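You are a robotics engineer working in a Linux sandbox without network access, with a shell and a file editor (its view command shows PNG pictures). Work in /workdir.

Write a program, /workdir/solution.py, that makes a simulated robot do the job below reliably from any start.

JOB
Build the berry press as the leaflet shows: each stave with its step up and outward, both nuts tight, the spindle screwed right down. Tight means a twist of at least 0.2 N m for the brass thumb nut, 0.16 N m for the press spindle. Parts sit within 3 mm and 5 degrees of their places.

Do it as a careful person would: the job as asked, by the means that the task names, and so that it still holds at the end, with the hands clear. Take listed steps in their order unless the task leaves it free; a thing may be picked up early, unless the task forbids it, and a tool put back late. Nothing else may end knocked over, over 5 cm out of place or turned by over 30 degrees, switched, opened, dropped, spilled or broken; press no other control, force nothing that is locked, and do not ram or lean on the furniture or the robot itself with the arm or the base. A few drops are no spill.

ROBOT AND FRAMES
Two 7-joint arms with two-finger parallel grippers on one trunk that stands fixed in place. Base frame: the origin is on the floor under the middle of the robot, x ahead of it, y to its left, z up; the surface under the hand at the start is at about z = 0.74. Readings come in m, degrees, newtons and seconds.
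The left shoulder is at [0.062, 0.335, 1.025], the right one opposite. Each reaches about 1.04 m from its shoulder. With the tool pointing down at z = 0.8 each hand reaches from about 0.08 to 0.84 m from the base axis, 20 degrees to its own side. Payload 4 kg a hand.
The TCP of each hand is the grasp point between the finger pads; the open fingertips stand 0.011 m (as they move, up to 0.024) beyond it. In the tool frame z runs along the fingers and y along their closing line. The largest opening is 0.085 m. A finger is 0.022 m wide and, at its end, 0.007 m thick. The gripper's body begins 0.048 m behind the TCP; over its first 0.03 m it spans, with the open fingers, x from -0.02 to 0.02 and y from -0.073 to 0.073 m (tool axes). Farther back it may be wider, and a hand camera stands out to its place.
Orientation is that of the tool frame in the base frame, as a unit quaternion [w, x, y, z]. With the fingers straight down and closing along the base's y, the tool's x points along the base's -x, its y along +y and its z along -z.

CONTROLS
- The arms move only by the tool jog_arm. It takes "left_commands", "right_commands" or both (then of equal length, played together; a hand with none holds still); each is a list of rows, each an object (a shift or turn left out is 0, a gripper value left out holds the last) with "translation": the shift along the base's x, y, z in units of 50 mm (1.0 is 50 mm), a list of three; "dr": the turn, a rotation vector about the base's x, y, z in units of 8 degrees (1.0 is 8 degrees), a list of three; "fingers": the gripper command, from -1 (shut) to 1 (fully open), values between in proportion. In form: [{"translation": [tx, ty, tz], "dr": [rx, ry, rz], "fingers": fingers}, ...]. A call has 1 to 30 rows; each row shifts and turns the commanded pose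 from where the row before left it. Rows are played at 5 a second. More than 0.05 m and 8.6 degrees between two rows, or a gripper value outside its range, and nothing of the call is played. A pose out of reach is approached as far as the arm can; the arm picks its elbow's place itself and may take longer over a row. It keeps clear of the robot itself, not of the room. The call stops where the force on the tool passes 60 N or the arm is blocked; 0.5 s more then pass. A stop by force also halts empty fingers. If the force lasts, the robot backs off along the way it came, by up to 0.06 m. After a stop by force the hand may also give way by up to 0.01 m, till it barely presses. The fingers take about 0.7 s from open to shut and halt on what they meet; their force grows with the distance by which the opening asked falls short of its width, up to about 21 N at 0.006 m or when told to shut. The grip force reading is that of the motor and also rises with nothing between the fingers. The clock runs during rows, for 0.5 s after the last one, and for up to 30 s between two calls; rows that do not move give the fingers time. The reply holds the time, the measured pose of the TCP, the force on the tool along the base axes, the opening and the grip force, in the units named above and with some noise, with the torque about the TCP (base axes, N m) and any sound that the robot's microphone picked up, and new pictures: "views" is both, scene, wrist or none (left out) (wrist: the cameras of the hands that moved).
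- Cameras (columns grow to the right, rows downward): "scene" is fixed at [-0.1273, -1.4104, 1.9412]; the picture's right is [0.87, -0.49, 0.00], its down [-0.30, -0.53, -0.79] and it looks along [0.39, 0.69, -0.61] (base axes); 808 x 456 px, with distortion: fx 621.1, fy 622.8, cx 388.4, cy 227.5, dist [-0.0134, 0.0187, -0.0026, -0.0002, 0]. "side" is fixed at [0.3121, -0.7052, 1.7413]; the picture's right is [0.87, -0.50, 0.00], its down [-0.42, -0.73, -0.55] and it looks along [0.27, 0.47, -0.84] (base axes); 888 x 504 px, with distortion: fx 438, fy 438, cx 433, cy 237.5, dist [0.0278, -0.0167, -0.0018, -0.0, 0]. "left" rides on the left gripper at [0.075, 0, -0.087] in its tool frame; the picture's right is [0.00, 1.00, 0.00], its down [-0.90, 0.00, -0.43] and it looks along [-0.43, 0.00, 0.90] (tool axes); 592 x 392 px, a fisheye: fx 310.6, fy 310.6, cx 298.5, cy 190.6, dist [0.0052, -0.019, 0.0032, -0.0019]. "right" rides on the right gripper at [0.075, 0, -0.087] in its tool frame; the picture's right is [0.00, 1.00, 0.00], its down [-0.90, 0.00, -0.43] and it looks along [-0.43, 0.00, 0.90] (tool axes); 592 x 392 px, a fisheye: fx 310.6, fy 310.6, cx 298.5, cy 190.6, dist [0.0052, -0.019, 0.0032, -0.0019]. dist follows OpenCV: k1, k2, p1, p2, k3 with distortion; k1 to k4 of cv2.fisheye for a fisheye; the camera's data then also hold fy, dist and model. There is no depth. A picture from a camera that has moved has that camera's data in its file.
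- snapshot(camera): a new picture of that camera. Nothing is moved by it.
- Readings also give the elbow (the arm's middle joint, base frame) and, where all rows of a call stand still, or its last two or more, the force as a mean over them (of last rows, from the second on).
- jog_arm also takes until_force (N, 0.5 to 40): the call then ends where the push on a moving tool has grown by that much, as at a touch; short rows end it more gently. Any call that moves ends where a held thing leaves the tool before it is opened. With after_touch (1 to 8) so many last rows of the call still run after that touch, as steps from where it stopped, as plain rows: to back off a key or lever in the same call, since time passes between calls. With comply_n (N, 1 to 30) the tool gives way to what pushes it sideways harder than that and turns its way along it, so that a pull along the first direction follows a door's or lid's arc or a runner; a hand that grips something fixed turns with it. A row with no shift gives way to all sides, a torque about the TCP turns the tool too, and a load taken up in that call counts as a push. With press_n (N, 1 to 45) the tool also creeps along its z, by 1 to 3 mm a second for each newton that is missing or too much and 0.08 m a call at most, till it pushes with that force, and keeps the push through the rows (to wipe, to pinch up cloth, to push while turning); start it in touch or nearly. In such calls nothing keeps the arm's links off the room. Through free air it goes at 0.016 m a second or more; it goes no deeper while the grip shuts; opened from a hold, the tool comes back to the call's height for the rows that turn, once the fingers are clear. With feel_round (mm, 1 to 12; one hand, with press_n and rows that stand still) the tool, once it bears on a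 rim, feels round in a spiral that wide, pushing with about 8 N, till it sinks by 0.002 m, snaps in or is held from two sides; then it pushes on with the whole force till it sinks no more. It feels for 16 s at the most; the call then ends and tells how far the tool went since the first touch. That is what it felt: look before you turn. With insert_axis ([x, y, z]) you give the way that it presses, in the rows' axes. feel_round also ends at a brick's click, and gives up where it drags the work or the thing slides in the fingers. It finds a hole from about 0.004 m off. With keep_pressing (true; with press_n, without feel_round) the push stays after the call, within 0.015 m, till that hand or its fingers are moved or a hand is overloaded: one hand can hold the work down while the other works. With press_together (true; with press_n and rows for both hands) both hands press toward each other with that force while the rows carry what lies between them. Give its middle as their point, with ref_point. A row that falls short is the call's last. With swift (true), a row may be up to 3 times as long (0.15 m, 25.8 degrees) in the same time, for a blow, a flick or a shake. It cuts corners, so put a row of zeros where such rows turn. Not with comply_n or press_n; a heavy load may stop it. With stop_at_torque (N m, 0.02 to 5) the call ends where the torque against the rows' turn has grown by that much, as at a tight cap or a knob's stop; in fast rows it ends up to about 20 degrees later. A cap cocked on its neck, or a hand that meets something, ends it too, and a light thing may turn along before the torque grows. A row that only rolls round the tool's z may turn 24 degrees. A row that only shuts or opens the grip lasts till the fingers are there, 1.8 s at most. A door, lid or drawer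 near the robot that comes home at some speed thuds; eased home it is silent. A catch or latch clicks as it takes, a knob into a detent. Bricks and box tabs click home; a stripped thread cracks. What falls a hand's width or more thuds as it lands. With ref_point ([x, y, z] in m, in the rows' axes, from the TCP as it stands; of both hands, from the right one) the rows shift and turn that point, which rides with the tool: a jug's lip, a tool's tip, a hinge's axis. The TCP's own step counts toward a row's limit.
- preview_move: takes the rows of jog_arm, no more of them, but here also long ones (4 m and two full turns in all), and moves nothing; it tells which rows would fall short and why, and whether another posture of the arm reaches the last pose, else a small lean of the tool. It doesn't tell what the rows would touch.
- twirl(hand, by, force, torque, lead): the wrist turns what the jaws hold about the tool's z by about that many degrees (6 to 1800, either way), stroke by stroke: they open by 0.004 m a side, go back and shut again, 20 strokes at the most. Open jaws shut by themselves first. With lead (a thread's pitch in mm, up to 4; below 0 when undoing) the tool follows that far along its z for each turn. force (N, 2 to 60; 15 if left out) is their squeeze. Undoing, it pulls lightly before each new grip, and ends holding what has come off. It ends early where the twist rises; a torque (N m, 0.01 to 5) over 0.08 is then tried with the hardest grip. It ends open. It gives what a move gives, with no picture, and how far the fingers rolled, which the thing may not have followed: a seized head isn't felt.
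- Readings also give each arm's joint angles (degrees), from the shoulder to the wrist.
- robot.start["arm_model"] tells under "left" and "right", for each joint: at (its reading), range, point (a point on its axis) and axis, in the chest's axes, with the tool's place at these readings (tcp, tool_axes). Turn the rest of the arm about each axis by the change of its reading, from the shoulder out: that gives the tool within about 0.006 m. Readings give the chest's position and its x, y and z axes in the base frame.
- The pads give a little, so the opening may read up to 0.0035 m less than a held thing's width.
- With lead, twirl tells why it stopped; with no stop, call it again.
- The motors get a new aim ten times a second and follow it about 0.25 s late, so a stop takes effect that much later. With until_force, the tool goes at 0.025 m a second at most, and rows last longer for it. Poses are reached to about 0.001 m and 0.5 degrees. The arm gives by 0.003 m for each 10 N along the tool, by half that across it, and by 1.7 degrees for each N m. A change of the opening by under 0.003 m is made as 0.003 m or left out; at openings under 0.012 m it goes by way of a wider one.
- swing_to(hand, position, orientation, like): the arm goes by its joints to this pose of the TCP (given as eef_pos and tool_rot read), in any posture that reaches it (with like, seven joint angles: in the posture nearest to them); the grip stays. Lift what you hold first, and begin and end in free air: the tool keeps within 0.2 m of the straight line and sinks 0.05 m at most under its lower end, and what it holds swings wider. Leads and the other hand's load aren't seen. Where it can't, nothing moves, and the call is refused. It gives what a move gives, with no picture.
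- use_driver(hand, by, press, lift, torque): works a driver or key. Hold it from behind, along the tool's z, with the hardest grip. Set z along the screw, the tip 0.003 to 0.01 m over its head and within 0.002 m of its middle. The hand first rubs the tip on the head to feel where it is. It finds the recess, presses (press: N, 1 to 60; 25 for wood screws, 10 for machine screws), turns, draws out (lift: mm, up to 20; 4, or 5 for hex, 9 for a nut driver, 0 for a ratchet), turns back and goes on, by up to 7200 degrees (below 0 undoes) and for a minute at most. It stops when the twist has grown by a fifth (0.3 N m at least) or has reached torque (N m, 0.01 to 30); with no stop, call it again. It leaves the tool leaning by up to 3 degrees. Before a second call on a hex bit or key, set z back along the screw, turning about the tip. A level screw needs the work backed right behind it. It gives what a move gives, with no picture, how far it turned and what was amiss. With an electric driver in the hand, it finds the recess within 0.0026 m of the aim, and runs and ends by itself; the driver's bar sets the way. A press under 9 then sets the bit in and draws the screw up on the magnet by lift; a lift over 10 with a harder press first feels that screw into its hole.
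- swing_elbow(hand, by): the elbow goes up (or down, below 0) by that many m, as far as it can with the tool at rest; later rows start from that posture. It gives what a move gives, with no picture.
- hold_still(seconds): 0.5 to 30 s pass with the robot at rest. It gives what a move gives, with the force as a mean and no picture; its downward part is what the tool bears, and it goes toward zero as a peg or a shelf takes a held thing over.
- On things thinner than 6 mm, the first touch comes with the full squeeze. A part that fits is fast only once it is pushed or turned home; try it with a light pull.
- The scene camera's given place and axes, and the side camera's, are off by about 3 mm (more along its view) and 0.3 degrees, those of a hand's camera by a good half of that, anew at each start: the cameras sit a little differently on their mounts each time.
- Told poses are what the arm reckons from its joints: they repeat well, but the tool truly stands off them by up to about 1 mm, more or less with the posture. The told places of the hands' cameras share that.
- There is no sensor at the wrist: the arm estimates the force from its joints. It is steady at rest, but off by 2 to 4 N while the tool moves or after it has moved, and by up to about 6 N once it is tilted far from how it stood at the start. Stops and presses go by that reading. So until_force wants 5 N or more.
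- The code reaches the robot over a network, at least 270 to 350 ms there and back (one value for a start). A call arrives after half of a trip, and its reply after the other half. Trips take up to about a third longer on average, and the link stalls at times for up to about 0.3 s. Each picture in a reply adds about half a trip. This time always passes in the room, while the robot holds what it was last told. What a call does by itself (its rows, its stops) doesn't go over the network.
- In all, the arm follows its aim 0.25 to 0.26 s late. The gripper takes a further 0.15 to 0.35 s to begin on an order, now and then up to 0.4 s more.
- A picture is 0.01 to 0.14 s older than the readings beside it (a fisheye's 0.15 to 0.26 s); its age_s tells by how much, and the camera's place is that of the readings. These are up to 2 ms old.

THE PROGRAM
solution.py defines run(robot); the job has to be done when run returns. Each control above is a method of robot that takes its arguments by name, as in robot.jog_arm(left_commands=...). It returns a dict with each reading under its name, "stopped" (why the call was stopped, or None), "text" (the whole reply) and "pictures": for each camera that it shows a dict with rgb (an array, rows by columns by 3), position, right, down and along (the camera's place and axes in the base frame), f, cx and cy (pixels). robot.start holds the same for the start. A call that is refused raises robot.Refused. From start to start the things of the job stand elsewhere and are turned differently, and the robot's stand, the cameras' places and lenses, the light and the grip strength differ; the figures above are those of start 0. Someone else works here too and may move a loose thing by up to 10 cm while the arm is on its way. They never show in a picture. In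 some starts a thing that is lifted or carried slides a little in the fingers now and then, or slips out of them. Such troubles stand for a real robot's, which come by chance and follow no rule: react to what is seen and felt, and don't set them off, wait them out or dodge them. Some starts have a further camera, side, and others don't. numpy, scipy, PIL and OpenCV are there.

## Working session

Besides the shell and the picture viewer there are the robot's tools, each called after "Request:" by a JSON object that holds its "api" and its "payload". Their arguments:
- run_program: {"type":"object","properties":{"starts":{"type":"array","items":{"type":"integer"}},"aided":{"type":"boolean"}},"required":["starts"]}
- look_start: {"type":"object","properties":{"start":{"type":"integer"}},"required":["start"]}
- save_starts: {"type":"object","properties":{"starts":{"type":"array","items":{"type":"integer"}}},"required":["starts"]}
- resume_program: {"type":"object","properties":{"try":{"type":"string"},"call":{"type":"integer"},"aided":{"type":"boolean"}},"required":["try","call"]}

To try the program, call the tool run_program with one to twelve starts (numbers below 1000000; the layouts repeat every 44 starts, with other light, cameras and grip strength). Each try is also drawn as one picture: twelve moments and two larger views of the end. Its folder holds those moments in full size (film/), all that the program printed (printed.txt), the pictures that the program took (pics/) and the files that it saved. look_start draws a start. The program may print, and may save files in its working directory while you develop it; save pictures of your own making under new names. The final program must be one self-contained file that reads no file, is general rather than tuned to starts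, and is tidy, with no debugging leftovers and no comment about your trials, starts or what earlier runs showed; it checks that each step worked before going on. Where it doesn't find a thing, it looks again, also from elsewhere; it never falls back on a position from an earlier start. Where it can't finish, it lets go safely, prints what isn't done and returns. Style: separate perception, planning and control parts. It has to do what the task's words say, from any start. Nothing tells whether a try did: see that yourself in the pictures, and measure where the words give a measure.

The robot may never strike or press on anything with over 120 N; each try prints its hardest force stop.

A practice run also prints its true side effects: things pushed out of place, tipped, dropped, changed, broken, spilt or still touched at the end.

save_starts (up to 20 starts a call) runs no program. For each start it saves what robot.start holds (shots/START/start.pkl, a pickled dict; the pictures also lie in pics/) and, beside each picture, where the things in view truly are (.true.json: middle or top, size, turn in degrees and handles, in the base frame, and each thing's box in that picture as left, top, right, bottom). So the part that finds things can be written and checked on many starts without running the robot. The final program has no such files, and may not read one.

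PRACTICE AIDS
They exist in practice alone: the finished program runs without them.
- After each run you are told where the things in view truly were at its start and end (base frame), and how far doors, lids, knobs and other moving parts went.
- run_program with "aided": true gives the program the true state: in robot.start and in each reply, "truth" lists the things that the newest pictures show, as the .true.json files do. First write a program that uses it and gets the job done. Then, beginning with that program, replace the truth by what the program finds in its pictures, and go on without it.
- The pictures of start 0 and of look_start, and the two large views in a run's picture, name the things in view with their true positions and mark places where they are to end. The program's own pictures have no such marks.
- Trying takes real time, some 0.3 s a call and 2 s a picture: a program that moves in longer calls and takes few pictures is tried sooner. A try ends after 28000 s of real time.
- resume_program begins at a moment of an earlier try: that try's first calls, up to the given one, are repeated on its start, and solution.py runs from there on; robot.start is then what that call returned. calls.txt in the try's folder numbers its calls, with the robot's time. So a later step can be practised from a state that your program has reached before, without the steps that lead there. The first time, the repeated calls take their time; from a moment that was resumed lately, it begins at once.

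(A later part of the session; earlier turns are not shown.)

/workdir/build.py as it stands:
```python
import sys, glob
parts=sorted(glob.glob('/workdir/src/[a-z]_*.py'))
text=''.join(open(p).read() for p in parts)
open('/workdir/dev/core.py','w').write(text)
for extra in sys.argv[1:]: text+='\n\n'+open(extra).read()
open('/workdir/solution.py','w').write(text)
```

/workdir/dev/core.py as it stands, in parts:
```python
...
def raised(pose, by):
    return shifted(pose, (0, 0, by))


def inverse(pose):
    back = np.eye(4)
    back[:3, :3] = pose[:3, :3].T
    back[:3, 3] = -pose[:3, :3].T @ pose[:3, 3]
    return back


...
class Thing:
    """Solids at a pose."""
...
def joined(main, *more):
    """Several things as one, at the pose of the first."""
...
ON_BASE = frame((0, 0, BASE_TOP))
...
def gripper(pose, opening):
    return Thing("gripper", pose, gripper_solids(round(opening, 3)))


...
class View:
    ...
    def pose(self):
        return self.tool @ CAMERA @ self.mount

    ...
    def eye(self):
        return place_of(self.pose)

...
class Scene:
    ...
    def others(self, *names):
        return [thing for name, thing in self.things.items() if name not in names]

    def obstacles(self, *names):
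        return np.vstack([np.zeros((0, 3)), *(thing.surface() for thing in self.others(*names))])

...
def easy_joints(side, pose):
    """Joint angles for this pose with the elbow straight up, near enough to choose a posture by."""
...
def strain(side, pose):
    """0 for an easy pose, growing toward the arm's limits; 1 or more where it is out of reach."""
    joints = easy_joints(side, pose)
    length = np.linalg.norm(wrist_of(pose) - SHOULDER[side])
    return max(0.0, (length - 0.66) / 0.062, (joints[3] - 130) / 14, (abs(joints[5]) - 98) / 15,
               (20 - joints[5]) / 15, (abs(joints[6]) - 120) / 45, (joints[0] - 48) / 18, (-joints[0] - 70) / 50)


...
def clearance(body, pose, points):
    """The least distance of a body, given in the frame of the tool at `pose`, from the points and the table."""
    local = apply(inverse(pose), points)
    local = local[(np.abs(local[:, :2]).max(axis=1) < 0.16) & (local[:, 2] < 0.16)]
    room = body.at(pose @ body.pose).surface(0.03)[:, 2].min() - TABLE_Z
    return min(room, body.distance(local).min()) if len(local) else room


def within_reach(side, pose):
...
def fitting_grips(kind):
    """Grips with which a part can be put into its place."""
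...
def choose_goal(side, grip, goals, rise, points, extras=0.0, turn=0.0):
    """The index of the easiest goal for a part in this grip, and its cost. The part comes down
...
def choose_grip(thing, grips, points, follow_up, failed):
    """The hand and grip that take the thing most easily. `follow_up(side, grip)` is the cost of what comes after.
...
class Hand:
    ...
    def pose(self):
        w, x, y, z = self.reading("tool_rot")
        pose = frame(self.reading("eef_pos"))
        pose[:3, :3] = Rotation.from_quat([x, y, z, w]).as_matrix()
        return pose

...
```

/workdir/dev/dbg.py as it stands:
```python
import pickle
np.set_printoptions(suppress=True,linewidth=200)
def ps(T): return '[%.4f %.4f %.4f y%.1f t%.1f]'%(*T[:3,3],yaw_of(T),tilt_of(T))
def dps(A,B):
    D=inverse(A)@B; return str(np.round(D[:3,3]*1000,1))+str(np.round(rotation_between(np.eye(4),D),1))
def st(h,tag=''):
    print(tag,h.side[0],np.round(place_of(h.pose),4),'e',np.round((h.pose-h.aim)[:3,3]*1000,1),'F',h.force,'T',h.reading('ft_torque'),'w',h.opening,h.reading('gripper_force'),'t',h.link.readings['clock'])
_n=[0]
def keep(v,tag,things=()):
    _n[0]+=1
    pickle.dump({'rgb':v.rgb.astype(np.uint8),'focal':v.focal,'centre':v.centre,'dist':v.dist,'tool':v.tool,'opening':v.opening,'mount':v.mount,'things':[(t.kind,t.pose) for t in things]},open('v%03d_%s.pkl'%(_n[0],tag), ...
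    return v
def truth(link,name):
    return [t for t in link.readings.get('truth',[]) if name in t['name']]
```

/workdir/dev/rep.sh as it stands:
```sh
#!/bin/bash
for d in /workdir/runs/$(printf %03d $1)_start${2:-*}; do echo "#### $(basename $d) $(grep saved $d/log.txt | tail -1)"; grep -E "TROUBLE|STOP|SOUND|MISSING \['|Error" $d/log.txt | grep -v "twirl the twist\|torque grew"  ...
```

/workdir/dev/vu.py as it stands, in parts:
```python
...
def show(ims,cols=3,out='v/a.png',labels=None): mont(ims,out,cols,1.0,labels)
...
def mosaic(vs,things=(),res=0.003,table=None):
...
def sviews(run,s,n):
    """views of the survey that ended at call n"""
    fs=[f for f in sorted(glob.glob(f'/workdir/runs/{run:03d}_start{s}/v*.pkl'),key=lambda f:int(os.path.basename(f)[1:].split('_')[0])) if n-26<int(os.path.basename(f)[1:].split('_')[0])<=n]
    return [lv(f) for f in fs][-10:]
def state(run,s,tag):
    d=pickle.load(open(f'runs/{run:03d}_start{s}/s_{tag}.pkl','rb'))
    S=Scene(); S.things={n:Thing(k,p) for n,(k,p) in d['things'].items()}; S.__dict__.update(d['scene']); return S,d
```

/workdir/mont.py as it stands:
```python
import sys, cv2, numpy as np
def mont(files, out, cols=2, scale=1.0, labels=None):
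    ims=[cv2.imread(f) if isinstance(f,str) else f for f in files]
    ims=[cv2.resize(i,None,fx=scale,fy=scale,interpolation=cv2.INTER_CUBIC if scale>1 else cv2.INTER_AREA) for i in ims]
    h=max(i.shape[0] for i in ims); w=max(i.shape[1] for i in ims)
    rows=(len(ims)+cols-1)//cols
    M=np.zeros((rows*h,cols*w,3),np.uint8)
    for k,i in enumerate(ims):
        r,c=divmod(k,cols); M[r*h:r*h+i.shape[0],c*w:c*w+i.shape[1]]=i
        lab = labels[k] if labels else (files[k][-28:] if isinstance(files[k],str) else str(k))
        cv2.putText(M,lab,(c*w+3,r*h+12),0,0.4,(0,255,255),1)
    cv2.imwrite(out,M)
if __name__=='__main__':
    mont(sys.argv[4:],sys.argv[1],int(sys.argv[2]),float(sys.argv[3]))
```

```bash
cd /workdir; N=14 W=150 dev/rep.sh 61; cat dev/h/full.py dev/h/common.py; cat dev/vu.py
```

```text
#### 061_start1 [821] saved 24 clock 1986.6 real 1162
[644] TROUBLE the fingers met something on the way to the spindle < start_spindle obtain set_aside take reach_for
#### 061_start13 [845] saved 24 clock 2116.4 real 1266
[671] TROUBLE the right hand falls short of its aim  go start_spindle move
[706] survey base[0.4375 -0.0456 0.7400 y173.7 t0.0] pan[0.4389 -0.0465 0.7680 y173.9 t0.0] stave 5[0.4480 -0.0896 0.7720 y-78.1 t0.0] stave 4[0.4716 
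#### 061_start16 [764] saved 24 clock 1929.4 real 1124
[113] TROUBLE there is no free way for the hand < line_up travel load_route low_route route
[113] TROUBLE there is no free way for the hand < line_up travel load_route low_route route
[113] TROUBLE there is no free way for the hand < line_up travel load_route low_route route
[113] TROUBLE there is no free way for the hand < line_up travel load_route low_route route
[113] TROUBLE there is no free way for the hand < line_up travel load_route low_route route
#### 061_start21 [451] saved r8 clock 1094.5 real 734
[120] TROUBLE there is no free way for the hand < line_up travel load_route low_route route
[120] TROUBLE there is no free way for the hand < line_up travel load_route low_route route
[120] TROUBLE there is no free way for the hand < line_up travel load_route low_route route
[120] TROUBLE there is no free way for the hand < line_up travel load_route low_route route
[120] TROUBLE there is no free way for the hand < line_up travel load_route low_route route
[120] TROUBLE there is no free way for the hand < line_up travel load_route low_route route
[120] TROUBLE there is no free way for the hand < line_up travel load_route low_route route
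[120] TROUBLE there is no free way for the hand < line_up travel load_route low_route route
[120] TROUBLE there is no free way for the hand < line_up travel load_route low_route route
[120] TROUBLE there is no free way for the hand < line_up travel load_route low_route route
[120] TROUBLE there is no free way for the hand < line_up travel load_route low_route route
[120] TROUBLE there is no free way for the hand < line_up travel load_route low_route route
[120] TROUBLE there is no free way for the hand < line_up travel load_route low_route route
[120] TROUBLE there is no free way for the load < seat <lambda> line_up travel load_route
#### 061_start23 [888] saved 24 clock 2117.0 real 1250
[107] TROUBLE there is no free way for the hand < line_up travel load_route low_route route
[107] TROUBLE there is no free way for the hand < line_up travel load_route low_route route
[561] TROUBLE the beam is not seen in the fingers  go fit_beam measure_load
[594] survey  MISSING ['beam']
#### 061_start24 [795] saved r8 clock 2008.1 real 1111
[604] TROUBLE no hand can get at the spindle < obtain set_aside drag_clear plan_drag plan_drag
[631] TROUBLE no hand can get at the spindle < obtain set_aside drag_clear plan_drag plan_drag
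[658] TROUBLE no hand can get at the spindle < obtain set_aside drag_clear plan_drag plan_drag
[686] TROUBLE no hand can get at the spindle < obtain set_aside drag_clear plan_drag plan_drag
[713] TROUBLE no hand can get at the spindle < obtain set_aside drag_clear plan_drag plan_drag
[740] TROUBLE no hand can get at the spindle < obtain set_aside drag_clear plan_drag plan_drag
[768] TROUBLE no hand can get at the spindle < obtain set_aside drag_clear plan_drag plan_drag
[795] TROUBLE no hand can get at the spindle < obtain set_aside drag_clear plan_drag plan_drag
[795] TROUBLE it failed 8 times 
#### 061_start25 [1501] saved r11 clock 3209.7 real 1888
[192] TROUBLE the stave 7 is not seen where it was < fit_stave obtain take reach_for measure
[278] TROUBLE the stave 6 is not seen in the fingers < go fit_stave seat line_up measure_load
[311] survey  MISSING ['stave 3', 'stave 4', 'stave 5', 'stave 6', 'stave 10']
[515] TROUBLE no loose stave has been found  go fit_stave nearest
[543] survey  MISSING ['stave 5', 'stave 10']
[705] TROUBLE the hoop does not go all the way down  go fit_hoop drop_in
[732] survey  MISSING ['hoop']
[870] TROUBLE the hoop does not go into its place  go fit_hoop seat
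[903] survey  MISSING ['hoop']
[969] TROUBLE the hoop does not go all the way down  go fit_hoop drop_in
[996] survey  MISSING ['hoop']
[1073] TROUBLE the hoop does not go all the way down  go fit_hoop drop_in
[1100] survey  MISSING ['hoop']
[1188] TROUBLE the hoop does not go all the way down  go fit_hoop drop_in
#### 061_start26 [1145] saved r9 clock 2902.8 real 1645
[426] TROUBLE the hoop is not seen where it was < fit_hoop obtain take reach_for measure
[453] survey  MISSING ['hoop']
[805] TROUBLE the right hand falls short of its aim  go start_spindle move
[808] STOP jog_arm stopped in row 7 (right hand): the arm was blocked
[811] SOUND ['heard: thud']
[836] survey base[0.4923 -0.0290 0.7400 y174.7 t0.0] pan[0.4917 -0.0291 0.7680 y175.8 t0.0] stave 2[0.5022 -0.0718 0.7720 y-76.2 t0.0] stave 3[0.5254 
[854] TROUBLE the spindle has not been found  go start_spindle obtain __getitem__
[881] survey  MISSING ['spindle']
[899] TROUBLE the spindle has not been found  go start_spindle obtain __getitem__
[925] survey  MISSING ['spindle']
[939] TROUBLE the left hand has no room to look < survey track_down look_about look_round choose_viewpoint
[942] TROUBLE no hand can get at the spindle < obtain set_aside drag_clear plan_drag plan_drag
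[970] survey  MISSING ['spindle']
[988] TROUBLE the spindle has not been found  go start_spindle obtain __getitem__
#### 061_start28 [735] saved 24 clock 1889.2 real 1126
#### 061_start29 [1055] saved r12 clock 2390.3 real 1344
[107] STOP jog_arm stopped in row 1 (left hand): the held thing left the tool
[110] TROUBLE the pan has slipped out of the fingers < insert seat <lambda> line_up measure_load
[153] STOP jog_arm stopped in row 3 (left hand): the held thing left the tool
[153] TROUBLE the left hand stopped in row 3 (left hand): the held thing left the tool < seat <lambda> line_up travel move
[461] STOP jog_arm stopped in row 4 (left hand): the held thing left the tool
[461] TROUBLE the left hand stopped in row 4 (left hand): the held thing left the tool < seat <lambda> line_up travel move
[488] survey  MISSING ['hoop']
[552] TROUBLE the stamp does not go all the way down  go fit_stamp insert bottom_out
[555] STOP jog_arm stopped in row 13 (left hand): the held thing left the tool
[555] TROUBLE the left hand stopped in row 13 (left hand): the held thing left the tool < clear_hands withdraw put_away travel move
[582] survey  MISSING ['stamp']
[711] STOP jog_arm stopped in row 5 (right hand): the held thing left the tool
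[711] TROUBLE the right hand stopped in row 5 (right hand): the held thing left the tool < seat <lambda> line_up travel move
[738] survey  MISSING ['nut 1']
#### 061_start31 [913] saved 24 clock 2299.2 real 1374
[139] TROUBLE the fingers did not get hold of the pan < insert obtain take close_on close_on
[166] survey  MISSING ['post 2']
[184] TROUBLE the pan is not seen where it was < insert obtain take reach_for measure
[211] survey pan[0.4322 0.3772 0.7400 y-45.5 t0.0] MISSING ['post 2']
[239] TROUBLE there is no free way for the hand < line_up travel load_route low_route route
[239] TROUBLE there is no free way for the hand < line_up travel load_route low_route route
[239] TROUBLE there is no free way for the hand < line_up travel load_route low_route route
[239] TROUBLE there is no free way for the hand < line_up travel load_route low_route route
[239] TROUBLE there is no free way for the hand < line_up travel load_route low_route route
[239] TROUBLE there is no free way for the hand < line_up travel load_route low_route route
[239] TROUBLE there is no free way for the hand < line_up travel load_route low_route route
[239] TROUBLE there is no free way for the hand < line_up travel load_route low_route route
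[239] TROUBLE there is no free way for the hand < line_up travel load_route low_route route
[239] TROUBLE there is no free way for the hand < line_up travel load_route low_route route
#### 061_start5 [930] saved 24 clock 2299.7 real 1334
[105] TROUBLE there is no free way for the hand < line_up travel load_route low_route route
[105] TROUBLE there is no free way for the hand < line_up travel load_route low_route route
[105] TROUBLE there is no free way for the hand < line_up travel load_route low_route route
[105] TROUBLE there is no free way for the hand < line_up travel load_route low_route route
[105] TROUBLE there is no free way for the hand < line_up travel load_route low_route route
[105] TROUBLE there is no free way for the hand < line_up travel load_route low_route route
[105] TROUBLE there is no free way for the hand < line_up travel load_route low_route route
[105] TROUBLE there is no free way for the hand < line_up travel load_route low_route route
[105] TROUBLE there is no free way for the hand < line_up travel load_route low_route route
[105] TROUBLE there is no free way for the hand < line_up travel load_route low_route route
[105] TROUBLE there is no free way for the hand < line_up travel load_route low_route route
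[105] TROUBLE there is no free way for the hand < line_up travel load_route low_route route
[105] TROUBLE there is no free way for the hand < line_up travel load_route low_route route
[105] TROUBLE there is no free way for the load < seat <lambda> line_up travel load_route
import traceback
RESUME=None; LAST=99; FIRST=[0]
fit_pose=_fit
def _wrap(name):
    f=globals()[name]
    def g(thing,views,*a,**k):
        r=f(thing,views,*a,**k); log(name,thing.kind,len(views),dps(thing.pose,r.pose),'%.2f'%r.support,r.count,'<'+sys._getframe(1).f_code.co_name); return r
    globals()[name]=g
import sys
for _n_ in ('locate','locate_held','locate_on_axis','locate_hanging'): _wrap(_n_)
_pr=presence
def presence(t,*a):
    r=_pr(t,*a); log('presence',t.kind,'%.2f'%r); return r
_cal=calibrate_mount
def calibrate_mount(*a):
    m,p=_cal(*a); log('mount',dps(np.eye(4),m),ps(p)); return m,p
_take=Worker.close_on
def close_on(self,hand,name,grip):
    log('grip',name,hand.side,ps(hand.aim),'lean%.0f'%(180-tilt_of(hand.aim))); _take(self,hand,name,grip); log('opening',hand.opening)
Worker.close_on=close_on
_tw=Hand.twirl
def twirl(self,by,*a):
    r=_tw(self,by,*a); log('twirl',round(by),r,{k:v for k,v in brief(self.link.readings).items()}); return r
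Hand.twirl=twirl
_ts=Hand.twist
def twist(self):
    r=_ts(self); log('twist',r); return r
Hand.twist=twist
_up=Scene.update
def update(self,survey):
    old={n:t.pose for n,t in self.things.items()}; _up(self,survey)
    log('survey',' '.join('%s%s'%(n,ps(t.pose)) for n,t in self.things.items() if (n not in old and 'stave' not in n) or (n in old and gap(old[n],t.pose)>0.001)),'MISSING',[n for n in LOOSE if n not in self.things])
Scene.update=update
_ti=Trouble.__init__
def _init(self,*a):
    Exception.__init__(self,*a); log('TROUBLE',*a,'<',' '.join(f.name for f in traceback.extract_stack()[-6:-1]))
Trouble.__init__=_init
_pe=Job.persist
def persist(self,step):
    global ATTEMPTS
    ATTEMPTS=globals().get('TRIES',8); return _pe(self,step)
Job.persist=persist
_ji=Job.__init__
def _jinit(self,robot):
    _ji(self,robot); JOB[0]=self
    if RESUME:
        restore(self,*RESUME)
        if RESUME[1][0]!='r': FIRST[0]=int(RESUME[1])+1
        else:
            for l in open('/workdir/runs/%s/log.txt'%RESUME[0]):
                if '== step' in l: FIRST[0]=int(l.split()[3])
                if 'saved %s '%RESUME[1] in l: break
Job.__init__=_jinit
_steps=Job.steps
def _mk(job,k,title,step):
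    def go():
        log('== step',k,title); step(); truths(job); save(job,str(k))
    return go
def _jsteps(self):
    return [(t,_mk(self,k,t,s)) for k,(t,s) in enumerate(_steps(self)) if (not RESUME or k>=FIRST[0]) and k<=LAST]
Job.steps=_jsteps

def truths(job):
    if 'truth' not in job.link.robot.start: return
    T=job.link.call('snapshot',camera='scene').get('truth',[])
    log('TRUTH',[(t['name'],t.get('centre'),t.get('yaw'),t.get('tilt')) for t in T])
_hf=Hunt.find
def hfind(self):
    t0=time.time(); r=_hf(self); log('hunt',self.kind,len(self.views),'NONE' if r is None else ps(r.pose)+' mid '+str(np.round(middle_of(r),3)),'%.0fs'%(time.time()-t0)); return r
Hunt.find=hfind
_pm=plan_move
def plan_move(thing,*a):
    r=_pm(thing,*a); log('plan_move',thing.kind,ps(thing.pose),'->',r and (r[0],ps(r[2]))); return r
_pd=plan_drag
def plan_drag(thing,*a):
    r=_pd(thing,*a); log('plan_drag',r[0],ps(r[1]),np.round(r[2],3)); return r
_sv=Worker.survey
def survey(self):
    _sv(self)
    if self.surveys>1: truths(self); save(self,'r%d'%self.surveys)
Worker.survey=survey
import time,os
def tb(link,*names):
    r=link.call('snapshot',camera='scene')
    print([(t['centre'],t['yaw'],t['tilt']) for t in r.get('truth',[]) if any(n in t['name'] for n in names)])
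def view_pose(point,yaw,h,back=0.03):
    return tool_pose(np.array([point[0],point[1],h])-back*heading(yaw),yaw)
CALLS=[0]; JOB=[None]; LOG=open('log.txt','w'); T0=time.time()
def log(*a): print('[%d]'%CALLS[0],*a,file=LOG,flush=True)
def say(*a): print('[%d]'%CALLS[0],*a); log(*a)
_call=Link.call
def call(self,control,**k):
    CALLS[0]+=1
    r=_call(self,control,**k)
    if r.get('stopped') and 'as much as was asked' not in r['stopped']: log('STOP',control,r['stopped'])
    if r.get('sound') or 'sound' in r['text'] or 'heard' in r['text']: log('SOUND',[l for l in r['text'].split('\n') if 'sound' in l or 'heard' in l])
    return r
Link.call=call
_look=Hand.look
def look(self):
    v=_look(self); j=JOB[0]; _n[0]=CALLS[0]-1
    keep(v,self.side[0],(j.scene.others()+[h.carried if h is not self else h.load.at(v.tool@h.load.pose) for h in j.hands.values() if h.load]) if j else [])
    return v
Hand.look=look
_fit=fit_pose
def fit_pose(thing,views,*a,**k):
    f=_fit(thing,views,*a,**k); log('fit',thing.kind,dps(thing.pose,f.pose),'%.2f'%f.support,f.count); return f
_touch=Hand.touch
def touch(self,way,*a,**k):
    z=self.pose[2,3]; r=_touch(self,way,*a,**k); log('touch',np.round(np.array(way)*1000,1),r,'went %.1f'%(1000*(self.pose[2,3]-z)),ps(self.carried.pose) if self.load else ps(self.pose),self.force); return r
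Hand.touch=touch
def save(job,tag):
    d=dict(calls=CALLS[0],things={n:(t.kind,t.pose) for n,t in job.scene.things.items()},
           hands={s:dict(aim=h.aim,mount=h.mount,load=h.load and (h.load.kind,h.load.pose),name=h.load_name,grip=h.grip and h.grip.__dict__) for s,h in job.hands.items()},
           scene={k:v for k,v in job.scene.__dict__.items() if k!='things'},
           job={k:v for k,v in job.__dict__.items() if k not in('link','hands','scene')})
    pickle.dump(d,open('s_%s.pkl'%tag,'wb')); log('saved',tag,'clock',job.link.readings['clock'],'real %.0f'%(time.time()-T0))
def restore(job,run,tag):
    import glob
    d=pickle.load(open('/workdir/runs/%s/s_%s.pkl'%(run,tag),'rb')); CALLS[0]=d['calls']; JOB[0]=job
    job.scene.things={n:Thing(k,p) for n,(k,p) in d['things'].items()}; job.scene.__dict__.update(d['scene']); job.__dict__.update(d['job'])
    for s,e in d['hands'].items():
        h=job.hands[s]; h.aim,h.mount,h.load_name=e['aim'],e['mount'],e['name']; h.load=e['load'] and Thing(*e['load'])
        if e['grip']: h.grip=Grip.__new__(Grip); h.grip.__dict__.update(e['grip'])
def held_fit(job,hand,free=(0.002,0.002,0.002,3,3,3),z=0.012):
    v=hand.look()
    t=hand.load.at(v.tool@hand.load.pose)
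    f=fit_outline(t,[v],free,job.scene.others(),CONTRAST.get(t.kind),(8,4,3,2),v.tool@frame((0,0,z)))
    return v,f
def txt(r): say(r['text'][:r['text'].find('clock')] if 'clock' in r['text'] else r['text'], r.get('stopped'))
def brief(r): return {k:v for k,v in r.items() if k not in('text','pictures','truth') and not k.startswith(('left','right','chest'))}
def nutz(hand,base,y,guess):
    v=hand.look()
    n=Thing('nut',base.pose@frame((0,y,ROD_TOP+guess)),[Tube(0.0128,(0.001,0.0135),'brass')])
    f=fit_outline(n,[v],(0.0003,0.0003,0.006,0,0,0),(),None,(8,5,3,2)); z=f.pose[2,3]-TABLE_Z-ROD_TOP; say('nut z %.1f %.2f'%(z*1000,f.support)); return z
def spfit(job,hands,guess,free=(0.001,0.001,0.005,2,2,8)):
    vs=[h.look() for h in hands]
    f=fit_outline(Thing('spindle',guess),vs,free,job.scene.others('spindle'),None,(10,6,4,3,2)); say('spindle',ps(f.pose),'%.2f'%f.support); return f.pose
import sys; sys.path.insert(0,'/workdir/dev'); sys.path.insert(0,'/workdir')
from core import *
import core, glob, pickle, json, os
from mont import mont
exec(open('/workdir/dev/dbg.py').read())
def lv(f):
    d=pickle.load(open(f,'rb'))
    if 'reading' in d:
        r=d['reading']; side=min(('left','right'),key=lambda s:np.linalg.norm(np.array(r[s+'_eef_pos'])-d['position']))
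        w,x,y,z=r[side+'_tool_rot']; T=frame(r[side+'_eef_pos']); T[:3,:3]=Rotation.from_quat([x,y,z,w]).as_matrix()
        return View(d,T[:3,3],r[side+'_grip_width'])
    v=View.__new__(View); v.__dict__.update(d); v.rgb=v.rgb.astype(np.float32); v._free=None
    if 'told' in d: v.tool[:3,:3]=d['told'][:3,:3]@CAMERA[:3,:3].T
    v.things=[Thing(k,p) for k,p in d['things'] if k in SHAPES]; v.name=f
    for k,val in getattr(View,'DEFAULTS',{}).items(): v.__dict__.setdefault(k,val)
    return v
def sv(s,side):
    r=pickle.load(open(f'/workdir/shots/{s}/start.pkl','rb'))
    w,x,y,z=r[side+'_tool_rot']; T=frame(r[side+'_eef_pos']); T[:3,:3]=Rotation.from_quat([x,y,z,w]).as_matrix()
    return View(r['pictures'][side],T[:3,3],r[side+'_grip_width'])
def draw(v,things=None,s=2,box=None,mask=False,others=(),g=1.0):
    things=getattr(v,'things',[]) if things is None else things
    im=(255*(v.rgb[:,:,::-1]/255)**g).astype(np.uint8)
    im=cv2.resize(im,None,fx=s,fy=s,interpolation=cv2.INTER_CUBIC)
    if mask:
        m=cv2.resize(v.free,None,fx=s,fy=s)>0.5; e=m^cv2.erode(m.astype(np.uint8),np.ones((3,3))).astype(bool); im[e]=(255,255,0)
    for t in things:
        P,_=visible_outline(t,v,others)
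        if t.kind=='pan': P=np.vstack([P,apply(t.pose,PAN_HOLES)])
        for u in (v.project(P)+0.5)*s-0.5: cv2.circle(im,(int(round(u[0]*8)),int(round(u[1]*8))),5,(255,0,255),-1,cv2.LINE_AA,3)
    if box is not None:
        if np.ndim(box[0])==1:
            c=v.project(np.array(box[0])); w=box[1]; h=box[2] if len(box)>2 else w; box=(c[0]-w,c[1]-h,c[0]+w,c[1]+h)
        x0,y0=int(box[0]*s),int(box[1]*s); W,H=int((box[2]-box[0])*s),int((box[3]-box[1])*s); B=1500
        im=cv2.copyMakeBorder(im,B,B,B,B,0)[y0+B:y0+B+H,x0+B:x0+B+W]
    return im
def show(ims,cols=3,out='v/a.png',labels=None): mont(ims,out,cols,1.0,labels)
def ortho(v,pose,half,res,z=0.0,hy=None):
    hy=half if hy is None else hy
    xs=np.arange(-half,half,res)+res/2; ys=np.arange(-hy,hy,res)+res/2
    X,Y=np.meshgrid(xs,-ys); P=apply(pose,np.stack([X,Y,np.full_like(X,z)],-1))
    u=v.project(P).astype(np.float32)
    return cv2.remap(v.rgb[:,:,::-1].astype(np.uint8),u,None,cv2.INTER_CUBIC)
def grid(im,half,res,step=0.01,hy=None):
    im=im.copy(); hy=half if hy is None else hy
    for x in np.arange(-int(half/step),int(half/step)+1)*step:
        for y in np.arange(-int(hy/step),int(hy/step)+1)*step:
            cv2.circle(im,(int(round(((x+half)/res-0.5)*8)),int(round(((hy-y)/res-0.5)*8))),8,(255,0,255) if (x or y) else (0,0,255),-1,cv2.LINE_AA,3)
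    return im
def fl(run,pat): return sorted(glob.glob(f'/workdir/runs/{run:03d}_*/v*{pat}*.pkl'))
os.chdir('/workdir')
def survey(s,run=None):
    d=sorted(glob.glob(f'/workdir/runs/{run or "03[89]"}_start{s}'))[-1]
    return [lv(f) for f in sorted(glob.glob(d+'/v*.pkl'))[:8]]
STARTS=[0,7,3,8,11,15,20,22,27,30,1,2,4,6]
def mosaic(vs,things=(),res=0.003,table=None):
    xs=np.arange(1.05,0.2,-res); ys=np.arange(0.8,-0.9,-res)
    X,Y=np.meshgrid(xs,ys,indexing='ij'); P=np.stack([X,Y,np.full_like(X,0.755)],-1)
    best=np.zeros(X.shape); im=np.zeros(X.shape+(3,))
    for v in vs:
        u=v.project(P); w=v.sample(v.free,u)/np.linalg.norm(P-v.eye,axis=-1); m=w>best; im[m]=v.sample(v.rgb,u)[m]; best[m]=w[m]
    im=np.ascontiguousarray(im[:,:,::-1].astype(np.uint8))
    px=lambda p:np.round(np.stack([(0.8-p[...,1])/res,(1.05-p[...,0])/res],-1)).astype(np.int32)
    for t in things:
        for s in t.solids: cv2.polylines(im,[cv2.convexHull(px(apply(t.pose@s.pose,s.surface(0.005))))],True,(255,0,255),1)
        if t.kind!='stave': cv2.putText(im,t.kind[:3],tuple(int(a) for a in px(place_of(t.pose))+(6,-6)),0,0.35,(0,255,255),1)
    if table is not None: cv2.polylines(im,[px(table)],True,(0,0,255),1)
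    return im
def at(run,n,s=''): return lv(glob.glob(f'/workdir/runs/{run:03d}_start{s or "*"}/v{n:03d}_*.pkl')[0])
def thing(v,kind,near=None):
    ts=[t for t in v.things if t.kind==kind]; return min(ts,key=lambda t:np.linalg.norm(place_of(t.pose)-(place_of(v.tool) if near is None else near)))
def rest(v,t): return [o for o in v.things if o is not t]
def sviews(run,s,n):
    """views of the survey that ended at call n"""
    fs=[f for f in sorted(glob.glob(f'/workdir/runs/{run:03d}_start{s}/v*.pkl'),key=lambda f:int(os.path.basename(f)[1:].split('_')[0])) if n-26<int(os.path.basename(f)[1:].split('_')[0])<=n]
    return [lv(f) for f in fs][-10:]
def state(run,s,tag):
    d=pickle.load(open(f'runs/{run:03d}_start{s}/s_{tag}.pkl','rb'))
    S=Scene(); S.things={n:Thing(k,p) for n,(k,p) in d['things'].items()}; S.__dict__.update(d['scene']); return S,d
```

```bash
cd /workdir; grep -v "TRUTH\|no free way for the hand\|] fit " runs/061_start21/log.txt | cut -c1-260 | head -70
```

```text
[0] == step 0 finding the parts
[28] survey base[0.5923 -0.1034 0.7400 y177.5 t0.0] leaflet[0.7343 -0.1688 0.7400 y-2.7 t0.0] rack[0.5853 -0.4155 0.7400 y-179.9 t0.0] pan[0.4916 0.1145 0.7400 y177.7 t0.0] beam[0.3534 -0.1868 0.7400 y99.2 t0.0] hoop[0.6489 0.2742 0.7400 y-0.7 t0.0] stamp[0.44
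[37] mount [ 0.4  0.6 -1.3][-0.  0.  0.] [0.4897 0.1125 0.7400 y174.3 t0.0]
[45] mount [ 0.3 -0.1 -1.5][0. 0. 0.] [0.4902 0.1120 0.7400 y174.3 t0.0]
[45] saved 0 clock 142.1 real 196
[45] == step 1 placing the base
[51] locate base 2 [0.1 1.6 0. ][ 0.  0. -0.] 0.86 940 <measure
[51] plan_move pan [0.4902 0.1120 0.7400 y174.3 t0.0] -> ('left', '[0.5570 0.4860 0.7400 y180.0 t0.0]')
[54] locate pan 1 [ 1.7 -0.6  0. ][ 0.   0.  -0.1] 1.00 72 <measure
[56] touch [-10.1   4.4 -19.1] False went -20.9 [0.4907 0.1119 0.7718 y-23.8 t150.0] [ 0.5 -0.1  3.4]
[56] grip pan left [0.4907 0.1118 0.7729 y-23.8 t150.0] lean30
[57] opening 0.0752
[59] locate_held pan 1 [-0.5  0.4  0.4][0.2 0.1 0.1] 1.00 72 <measure_load
[61] locate_held pan 1 [-0.1  0.   0. ][ 0.  0. -0.] 1.00 72 <measure_load
[63] touch [ -0.  -0. -25.] True went -14.1 [0.5572 0.4860 0.7404 y179.8 t0.1] [ 2.4 -0.1  0.2]
[65] plan_move post [0.4114 -0.0282 0.7400 y0.0 t0.0] -> ('left', '[0.3260 0.1710 0.7400 y30.0 t0.0]')
[68] locate post 1 [-1.4 -3.   0. ][ 0.   0.  -2.7] 0.88 190 <measure
[71] touch [  0.   0. -22.] False went -22.2 [0.4101 -0.0308 0.8437 y-62.3 t180.0] [0.3 0.1 1.7]
[71] grip post 2 left [0.4097 -0.0310 0.8436 y-62.7 t180.0] lean0
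[72] opening 0.0299
[74] locate_held post 1 [-0.2  0.4 -0.3][ 0.2 -0.  -0. ] 0.79 170 <measure_load
[76] locate_held post 1 [ 0.   0.2 -0.4][-0.2 -0.2 -0. ] 0.80 170 <measure_load
[78] touch [ -0.  -0. -25.] True went -16.2 [0.3265 0.1704 0.7391 y30.1 t0.0] [0.8 0.4 1. ]
[83] locate base 1 [ 0.1 -0.2  0. ][ 0.   0.  -0.1] 0.80 553 <measure
[89] touch [  4.8  -3.1 -21.3] False went -22.1 [0.5966 -0.0051 0.9107 y-32.5 t165.1] [-1.   2.1 -0.1]
[93] touch [  0.   0. -22.] False went -22.4 [0.5869 -0.2053 0.9110 y27.3 t179.7] [ 0.3 -1.3 -0.5]
[101] touch [ 0.  0. 20.] False went 21.2 [0.4709 0.1074 0.9872 y-32.5 t165.1] [-0.2  1.3  0.5]
[103] touch [ 0.  0. 20.] False went 19.9 [0.4757 -0.1016 0.9882 y27.2 t179.7] [-0.5 -2.6 -1.6]
[104] saved 1 clock 272.2 real 261
[104] == step 2 the pan
[109] locate base 2 [ 1.1 -0.3  0. ][ 0.  0. -0.] 0.87 920 <measure
[112] locate pan 1 [ 0.2 -0.3  0. ][ 0.   0.  -0.1] 1.00 72 <measure
[117] touch [-10.5   3.4 -19.1] False went -19.4 [0.5586 0.4853 0.7728 y-17.8 t150.2] [-0.8  1.1  4.2]
[117] grip pan left [0.5591 0.4847 0.7727 y-18.1 t150.0] lean30
[118] opening 0.0752
[120] locate_held pan 1 [0.1 0.2 0.4][ 0.2 -0.1 -0.2] 0.97 72 <measure_load
[120] TROUBLE there is no free way for the load < seat <lambda> line_up travel load_route
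[121] touch [0. 0. 0.] False went 0.0 [0.2388 -0.4996 1.0792 y-44.6 t179.6] [ 0.6 -0.5 -1.9]
[122] touch [0. 0. 0.] False went 0.0 [0.5568 0.4861 0.7699 y179.9 t0.4] [ 0.3  1.5 -2. ]
[124] locate_held pan 1 [-0.  0.  0.][-0.  0. -0.] 0.94 72 <measure_load
[126] touch [ -0.  -0. -70.] True went -58.1 [0.5570 0.4861 0.7403 y179.8 t0.2] [-1.4  0.8  0.7]
[153] survey pan[0.5590 0.4871 0.7400 y-179.8 t0.0] MISSING []
[153] saved r2 clock 377.9 real 336
[153] == step 2 the pan
[159] locate base 2 [-0.  -0.1  0. ][0.  0.  0.1] 0.83 916 <measure
[162] locate pan 1 [2.5 0.6 0. ][ 0.   0.  -0.3] 1.00 72 <measure
[167] touch [-10.5   3.4 -19.1] False went -19.5 [0.5583 0.4864 0.7724 y-18.4 t149.8] [-1.4  0.6  1.1]
[167] grip pan left [0.5586 0.4855 0.7730 y-18.1 t150.0] lean30
[168] opening 0.0752
[170] locate_held pan 1 [-0.7  0.4  0.3][0.1 0.4 0.1] 0.99 72 <measure_load
[170] TROUBLE there is no free way for the load < seat <lambda> line_up travel load_route
[171] touch [0. 0. 0.] False went 0.0 [0.2403 -0.4996 1.0798 y-45.0 t180.0] [ 1.2 -1.1 -1.1]
[172] touch [0. 0. 0.] False went 0.0 [0.5569 0.4860 0.7701 y179.7 t0.3] [-1.2 -0.4 -1.3]
[174] locate_held pan 1 [-0.1  0.   0. ][-0.  0. -0.] 0.97 72 <measure_load
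[176] touch [ -0.  -0. -70.] True went -58.8 [0.5573 0.4855 0.7406 y-179.8 t0.2] [0.5 1.3 1.4]
[203] survey pan[0.5598 0.4865 0.7400 y-178.8 t0.0] MISSING []
[203] saved r3 clock 497.0 real 414
[203] == step 2 the pan
[210] locate base 2 [-0.1 -0.4  0. ][ 0.  0. -0.] 0.83 914 <measure
[213] locate pan 1 [3.1 0.7 0. ][ 0.   0.  -0.9] 1.00 72 <measure
[217] touch [-10.5   3.3 -19.1] False went -19.6 [0.5586 0.4860 0.7727 y-17.4 t150.0] [-0.5  1.4  3.3]
[217] grip pan left [0.5584 0.4854 0.7728 y-17.6 t150.0] lean30
[218] opening 0.0752
[220] locate_held pan 1 [-0.7  0.5  0.4][ 0.3  0.2 -0.2] 0.97 72 <measure_load
[220] TROUBLE there is no free way for the load < seat <lambda> line_up travel load_route
[221] touch [0. 0. 0.] False went 0.0 [0.2403 -0.5000 1.0801 y-45.2 t179.7] [-0.1 -1.6 -1.9]
[222] touch [0. 0. 0.] False went 0.0 [0.5573 0.4853 0.7699 y-179.8 t0.4] [-0.9  1.7 -1.2]
[224] locate_held pan 1 [-0.1  0.   0. ][ 0.  0. -0.] 0.96 72 <measure_load
[226] touch [ -0.  -0. -70.] True went -58.3 [0.5567 0.4870 0.7406 y-179.8 t0.3] [-1.  2.  1.]
[253] survey pan[0.5593 0.4879 0.7400 y-179.1 t0.0] MISSING []
```

```bash
cd /workdir; cat src/b_shapes.py
```

```text
# Each part's origin lies in the middle of its underside. The x axis points to the base's two
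# close pins, along the pan's spout, to the side of a stave that has the step, and along the beam.
TABLE_Z = 0.74
BASE_TOP, PIN_HEIGHT = 0.028, 0.012
ROD_Y, THREAD_TOP, ROD_TOP = 0.1, 0.181, 0.192
PAN_RADIUS, PAN_WALL, PAN_HEIGHT, PAN_PLATE = 0.066, 0.004, 0.03, 0.022
SLOT_RADIUS, SLOT_FLOOR = 0.044, 0.004
STAVE_STEP, STAVE_LENGTH, TAB_MIDDLE = 0.075, 0.095, -0.0025
HOOP_RADIUS, HOOP_WALL, HOOP_HEIGHT = 0.0505, 0.004, 0.016
STAMP_HEIGHT = 0.097
POST_HEIGHT = 0.124
BEAM_HEIGHT = 0.022
NUT_HEIGHT = 0.016
BLOCK_HEIGHT = 0.036
SHAFT_LENGTH, BAR_Z, BAR_LENGTH, SPINDLE_LENGTH = 0.06, 0.0695, 0.055, 0.079

PINS = [(0.0706, -0.0135), (0.0706, 0.0135), (-0.051, -0.051), (-0.051, 0.051)]
PAN_HOLES = np.vstack([ring(r, PAN_PLATE, n, 90) for r, n in ((0.0084, 6), (0.0175, 12), (0.0266, 18))])
PAN_SLOTS = [frame(yaw=36 * k) @ frame((SLOT_RADIUS, 0, SLOT_FLOOR)) for k in range(10)]
RACK_SLOTS = [frame((x, y, 0.005)) for x in (0.026, -0.026) for y in (-0.084, -0.042, 0, 0.042, 0.084)]
ALONG_X = turned((0, 90, 0))
ALONG_Y = turned((-90, 0, 0))

SHAPES = {
    "base": [Box((-0.08, 0.08), (-0.125, 0.125), (0.004, BASE_TOP - 0.0035), "wood")]
    + [Tube(0.004, (BASE_TOP, ROD_TOP - 0.001), "steel", pose=frame((0, y, 0))) for y in (-ROD_Y, ROD_Y)]
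    + [Tube(0.004, (BASE_TOP, BASE_TOP + PIN_HEIGHT), pose=frame((x, y, 0))) for x, y in PINS]
    + [Box((-0.0765, 0.0765), (-0.1215, 0.1215), (0.02, BASE_TOP))],
    "pan": [Tube(PAN_RADIUS, (0, PAN_HEIGHT), "enamel", bore=PAN_RADIUS - PAN_WALL),
            Tube(0.053, (0, PAN_PLATE)), Tube(PAN_RADIUS - PAN_WALL, (0, 0.003)),
            Tube(0.0055, (PAN_RADIUS, 0.098), "white", pose=frame((0, 0, 0.012)) @ ALONG_X)],
    "stave": [Box((-0.006, 0.006), (-0.01, 0.01), (0, STAVE_STEP), "pale"),
              Box((-0.006, 0.001), (-0.01, 0.01), (STAVE_STEP, STAVE_LENGTH - 0.003), "pale"),
              Box((-0.006, -0.002), (-0.01, 0.01), (STAVE_LENGTH - 0.003, STAVE_LENGTH), "pale")],
    "hoop": [Tube(HOOP_RADIUS, (0, HOOP_HEIGHT), "green", bore=HOOP_RADIUS - HOOP_WALL)],
    "stamp": [Tube(0.036, (0, 0.012), "wood"), Tube(0.014, (0.012, STAMP_HEIGHT), "wood")],
    "post": [Tube(0.015, (0, POST_HEIGHT), "wood", bore=0.005)],
    "beam": [Box((-0.12, 0.12), (-0.017, 0.017), (0, BEAM_HEIGHT), "green")],
    "nut": [Tube(0.013, (0.004, NUT_HEIGHT), "brass", bore=0.004), Tube(0.0075, (0, 0.004), "collar", bore=0.004)],
    "spindle": [Tube(0.006, (0, SHAFT_LENGTH), "steel"), Tube(0.0095, (SHAFT_LENGTH, SPINDLE_LENGTH), "steel"),
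                Tube(0.0068, (-BAR_LENGTH / 2, BAR_LENGTH / 2), "black", pose=frame((0, 0, BAR_Z)) @ ALONG_Y)],
    "rack": [Box((-0.047, 0.047), (-0.106, 0.106), (0, 0.022), "dark")],
    "block": [Box((-0.0315, 0.0315), (-0.0315, 0.0315), (0, BLOCK_HEIGHT), "dark")],
    "leaflet": [Box((0, 0.3), (-0.21, 0.21), (-0.003, 0), "white", pose=turned((0, -60.5, 0))),
                Box((0.15, 0.152), (-0.21, 0.21), (0, 0.26)), Box((0, 0.18), (-0.21, 0.21), (0, 0.002))],
}


def middle_of(thing):
    points = thing.at(np.eye(4)).surface()
    return apply(thing.pose, (points.min(axis=0) + points.max(axis=0)) / 2)


def at_rest(kind, tilt, roll=0):
    """A part rolled about its z axis, tipped toward x and set on something level with its middle over the origin."""
    thing = Thing(kind, turned((0, tilt, 0)) @ frame(yaw=roll))
    return shifted(thing.pose, -np.array([*middle_of(thing)[:2], thing.surface()[:, 2].min()]))


# How each kind can rest on something level; the usual way comes first.
REST_POSES = {kind: [np.eye(4)] for kind in SHAPES}
REST_POSES["stave"] += [at_rest("stave", 90, roll) for roll in (0, 90, 180, 270)]
REST_POSES["post"] += [at_rest("post", 90)]
REST_POSES["stamp"] += [at_rest("stamp", 104.5), at_rest("stamp", 180)]
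REST_POSES["beam"] += [at_rest("beam", 90, 90), at_rest("beam", 180)]
REST_POSES["nut"] += [at_rest("nut", 90), at_rest("nut", 180)]
REST_POSES["spindle"] = [frame((-0.04, 0, 0.006)) @ turned((0, 86.7, 0))]

STAVE_FACES = [Box((0.001, 0.006), (-0.01, 0.01), (STAVE_STEP, STAVE_STEP + 0.0001), "ledge"),
               Box((0.006, 0.0061), (-0.01, 0.01), (0, STAVE_STEP), "front"),
               Box((-0.0061, -0.006), (-0.01, 0.01), (0, STAVE_LENGTH), "back")]
BUSH = Tube(0.0125, (BEAM_HEIGHT, BEAM_HEIGHT + 0.0001), "brass", bore=0.006)
NUT_FACE = Tube(0.0122, (NUT_HEIGHT - 0.0001, NUT_HEIGHT), "brass", bore=0.005)
BEAM_HOLES = np.array([(-ROD_Y, 0, 0), (ROD_Y, 0, 0)])
RODS = [frame((0, y, 0)) for y in (ROD_Y, -ROD_Y)]
ON_BASE = frame((0, 0, BASE_TOP))
NUT_PITCH, SPINDLE_PITCH = 0.00125, 0.005
MAX_OPENING = 0.085


def filled_rack(pose):
    return joined(Thing("rack", pose), *(Thing("stave", pose @ slot) for slot in RACK_SLOTS))


def turns_of(pose, kind):
    """The poses in which a part looks and works just as at `pose`."""
    yaws = {"pan": (0,), "stave": (0,), "beam": (0, 180)}.get(kind, range(0, 360, 30))
    return [pose @ frame(yaw=yaw) for yaw in yaws]


def fingertip(opening):
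    """How far the fingertips stand beyond the TCP; they swing forward as they shut."""
    return math.sqrt(0.0575 ** 2 - (opening / 2 - 0.0057) ** 2) - 0.033


def gripper(pose, opening):
    return Thing("gripper", pose, gripper_solids(round(opening, 3)))


@functools.lru_cache(maxsize=None)
def gripper_solids(opening):
    """The hand in its tool frame; the first nine solids are those that its camera sees."""
    def link(start, end, half_width):
        dy, dz = end[0] - start[0], end[1] - start[1]
        place = frame((0, *start)) @ turned((-math.degrees(math.atan2(dy, dz)), 0, 0))
        return Box((-half_width, half_width), (-0.006, 0.006), (-0.005, math.hypot(dy, dz) + 0.005), pose=place)

    tip, pad = fingertip(opening), opening / 2
    crank = 0.8 * (1 - opening / MAX_OPENING)
    knuckle = (0.0306 + 0.0315 * math.cos(crank) + 0.0041 * math.sin(crank),
               -0.0835 + 0.0315 * math.sin(crank) - 0.0041 * math.cos(crank))
    solids = []
    for s in (-1, 1):
        solids += [Box((-0.011, 0.011), (s * pad, s * (pad + 0.0075)), (tip - 0.04, tip)),
                   link((s * 0.0132, -0.0775), (s * (pad + 0.0075), tip - 0.0445), 0.0195),
                   link((s * (pad + 0.0075), tip - 0.0445), (s * (pad + 0.0255), tip - 0.051), 0.0135),
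                   link((s * knuckle[0], knuckle[1]), (s * (pad + 0.0255), tip - 0.051), 0.0145)]
    solids += [Box((-0.02, 0.02), (-0.04, 0.04), (-0.1, -0.066)),
               Tube(0.0385, (-0.145, -0.095)),
               Box((-0.058, -0.03), (-0.018, 0.018), (-0.118, -0.08)),
               Box((0.062, 0.098), (-0.016, 0.016), (-0.115, -0.081)),
               Box((0.03, 0.077), (-0.046, 0.046), (-0.162, -0.14)),
               Tube(0.047, (-0.35, -0.145))]
    return solids
```

```bash
cd /workdir; python3 build.py >/dev/null; cat > /tmp/t1.py <<'E'
from vu import *
S,d=state(61,21,'r2')
for n,t in S.things.items():
    if 'stave' not in n: print(n,ps(t.pose))
name='pan'; points=S.obstacles(name); goals=[S['base'].pose@ON_BASE]
def placing(side,grip): return choose_goal(side,grip,goals,0.028,points)
side,grip=choose_grip(S[name],fitting_grips('pan'),points,lambda s,g:placing(s,g)[1],[])
start=raised(S['pan'].pose@grip.pose,0.03); end=raised(goals[0]@grip.pose,0.028)
print(side,ps(start),ps(end),np.round(easy_joints(side,start)),np.round(easy_joints(side,end)))
body=joined(gripper(np.eye(4),0.075),Thing('pan',inverse(grip.pose)))
for h in np.arange(0,0.32,0.02):
    a,b=within_reach(side,raised(start,h)),within_reach(side,raised(end,h))
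    print('%.2f'%h,'%.2f %.3f'%(strain(side,a),clearance(body,a,points)),'%.2f %.3f'%(strain(side,b),clearance(body,b,points)),np.round(easy_joints(side,b)))
show([mosaic(sviews(61,21,153),S.others())],1)
E
cd dev; PYTHONPATH=$PYTHONPATH:. python3 /tmp/t1.py
```

```text
base [0.4803 -0.0002 0.7400 y177.5 t0.0]
leaflet [0.7343 -0.1688 0.7400 y-2.7 t0.0]
rack [0.5853 -0.4155 0.7400 y-179.9 t0.0]
beam [0.3534 -0.1868 0.7400 y99.2 t0.0]
hoop [0.6489 0.2742 0.7400 y-0.7 t0.0]
stamp [0.4426 0.3593 0.7400 y3.1 t0.0]
block [0.4248 -0.4729 0.7400 y-0.8 t0.0]
post 1 [0.3280 0.0351 0.7400 y-0.0 t0.0]
spindle [0.4633 -0.5867 0.7460 y-1.3 t86.7]
nut 1 [0.4570 -0.2917 0.7400 y-0.0 t0.0]
nut 2 [0.3680 -0.3518 0.7400 y0.0 t0.0]
post 2 [0.3260 0.1710 0.7400 y30.0 t0.0]
pan [0.5590 0.4871 0.7400 y-179.8 t0.0]
left [0.5612 0.4864 0.8029 y-17.8 t150.0] [0.4825 -0.0010 0.8289 y-20.5 t150.0] [-10.  64.   0.  53.  13.  90.  24.] [ 34.  67.   0.  41.  -7. 102. -13.]
0.00 0.00 0.030 0.48 0.016 [ 34.  67.   0.  41.  -7. 102. -13.]
0.02 0.02 0.050 0.51 0.022 [ 34.  65.   0.  40.  -7. 104. -14.]
0.04 0.05 0.070 0.56 0.022 [ 34.  64.   0.  39.  -7. 106. -14.]
0.06 0.10 0.090 0.73 0.022 [ 34.  63.   0.  37.  -7. 109. -14.]
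0.08 0.15 0.094 0.91 0.022 [ 34.  63.   0.  35.  -7. 112. -15.]
0.10 0.25 0.099 1.11 0.028 [ 34.  62.   0.  32.  -7. 115. -15.]
0.12 0.43 0.107 1.34 0.031 [ 34.  62.   0.  29.  -8. 118. -16.]
0.14 0.62 0.118 1.58 0.031 [ 34.  62.   0.  25.  -8. 122. -16.]
0.16 0.82 0.132 1.61 0.036 [ 34.  59.   0.  28.  -8. 122. -16.]
0.18 1.03 0.146 1.67 0.050 [ 34.  57.   0.  29.  -8. 123. -16.]
0.20 1.26 0.230 1.74 0.067 [ 34.  55.   0.  30.  -8. 124. -17.]
0.22 1.51 0.250 2.03 0.087 [ 34.  55.   0.  25.  -9. 129. -17.]
0.24 1.79 0.270 2.13 0.106 [ 34.  53.   0.  26.  -9. 130. -18.]
0.26 1.88 0.290 2.25 0.126 [ 34.  52.   0.  26.  -9. 132. -18.]
0.28 1.99 0.310 2.39 0.146 [ 34.  50.   0.  25.  -9. 134. -19.]
0.30 2.12 0.330 2.35 0.166 [ 34.  46.   0.  30.  -9. 133. -18.]
```

```bash
cd /workdir; cat > /tmp/t1.py <<'E'
from vu import *
S,d=state(61,24,'r2')
for n,t in S.things.items():
    if 'stave' not in n: print(n,ps(t.pose))
print(S.table)
show([mosaic(sviews(61,24,d['calls']),S.others(),res=0.0017,table=S.table)],1)
E
cd dev; PYTHONPATH=$PYTHONPATH:. python3 /tmp/t1.py; cd ..;  grep -v "TRUTH\|no free way for the hand\|] fit " runs/061_start24/log.txt | cut -c1-200 | awk -F'[][]' '$2>=596 && $2<=660'
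```

```text
base [0.4821 -0.0790 0.7400 y-35.5 t0.0]
leaflet [0.7899 -0.0590 0.7400 y6.8 t0.0]
rack [0.6713 -0.3882 0.7400 y-174.3 t0.0]
block [0.5206 -0.5942 0.7400 y11.8 t0.0]
spindle [0.5824 -0.5955 0.7460 y-126.9 t86.7]
pan [0.4820 -0.0781 0.7680 y-35.4 t0.0]
hoop [0.4820 -0.0781 0.8470 y-65.4 t0.0]
stamp [0.4820 -0.0781 0.7900 y-5.4 t0.0]
post 2 [0.5402 0.0024 0.7680 y-5.5 t0.0]
post 1 [0.4241 -0.1604 0.7680 y-125.5 t0.0]
beam [0.4821 -0.0790 0.8920 y-125.5 t0.0]
nut 2 [0.5402 0.0024 0.9123 y24.5 t0.0]
nut 1 [0.4241 -0.1604 0.9119 y24.5 t0.0]
[[ 0.33199996  0.5909998 ]
 [ 0.33199996 -0.891     ]
 [ 1.0669999  -0.891     ]
 [ 1.0669999   0.5909998 ]]
[601] STOP twirl the twist at the wrist rose to the torque asked for
[602] twirl 360 True {'stopped': None, 'clock': 1577.5}
[603] locate_on_axis nut 1 [-2.  -1.2 -0.9][ 0.  0. -0.] 0.82 125 <measure_on_thread
[604] saved 22 clock 1580.5 real 931
[604] == step 23 starting the spindle
[604] plan_move spindle [0.5824 -0.5955 0.7460 y-126.9 t86.7] -> None
[604] TROUBLE no hand can get at the spindle < obtain set_aside drag_clear plan_drag plan_drag
[605] touch [0. 0. 0.] False went 0.0 [0.2406 0.4998 1.0808 y44.8 t179.8] [-1.4 -0.4 -0.5]
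[606] touch [0. 0. 0.] False went 0.0 [0.4233 -0.1607 0.9890 y35.7 t180.0] [ 3.6  1.7 -1.4]
[631] survey  MISSING []
[631] saved r2 clock 1638.3 real 956
[631] == step 23 starting the spindle
[631] plan_move spindle [0.5824 -0.5955 0.7460 y-126.9 t86.7] -> None
[631] TROUBLE no hand can get at the spindle < obtain set_aside drag_clear plan_drag plan_drag
[632] touch [0. 0. 0.] False went 0.0 [0.2400 0.4999 1.0800 y45.0 t179.7] [-0.7 -0.4 -0.5]
[633] touch [0. 0. 0.] False went 0.0 [0.3600 -0.2304 1.0693 y-27.7 t149.9] [ 5.  -0.1  3. ]
[658] survey  MISSING []
[658] saved r3 clock 1698.9 real 981
[658] == step 23 starting the spindle
[658] plan_move spindle [0.5824 -0.5955 0.7460 y-126.9 t86.7] -> None
[658] TROUBLE no hand can get at the spindle < obtain set_aside drag_clear plan_drag plan_drag
[659] touch [0. 0. 0.] False went 0.0 [0.2403 0.4999 1.0798 y44.9 t179.8] [ 0.5 -2.2 -0.5]
[660] touch [0. 0. 0.] False went 0.0 [0.3605 -0.0795 1.0698 y28.0 t150.1] [2.3 1.3 1.4]
```

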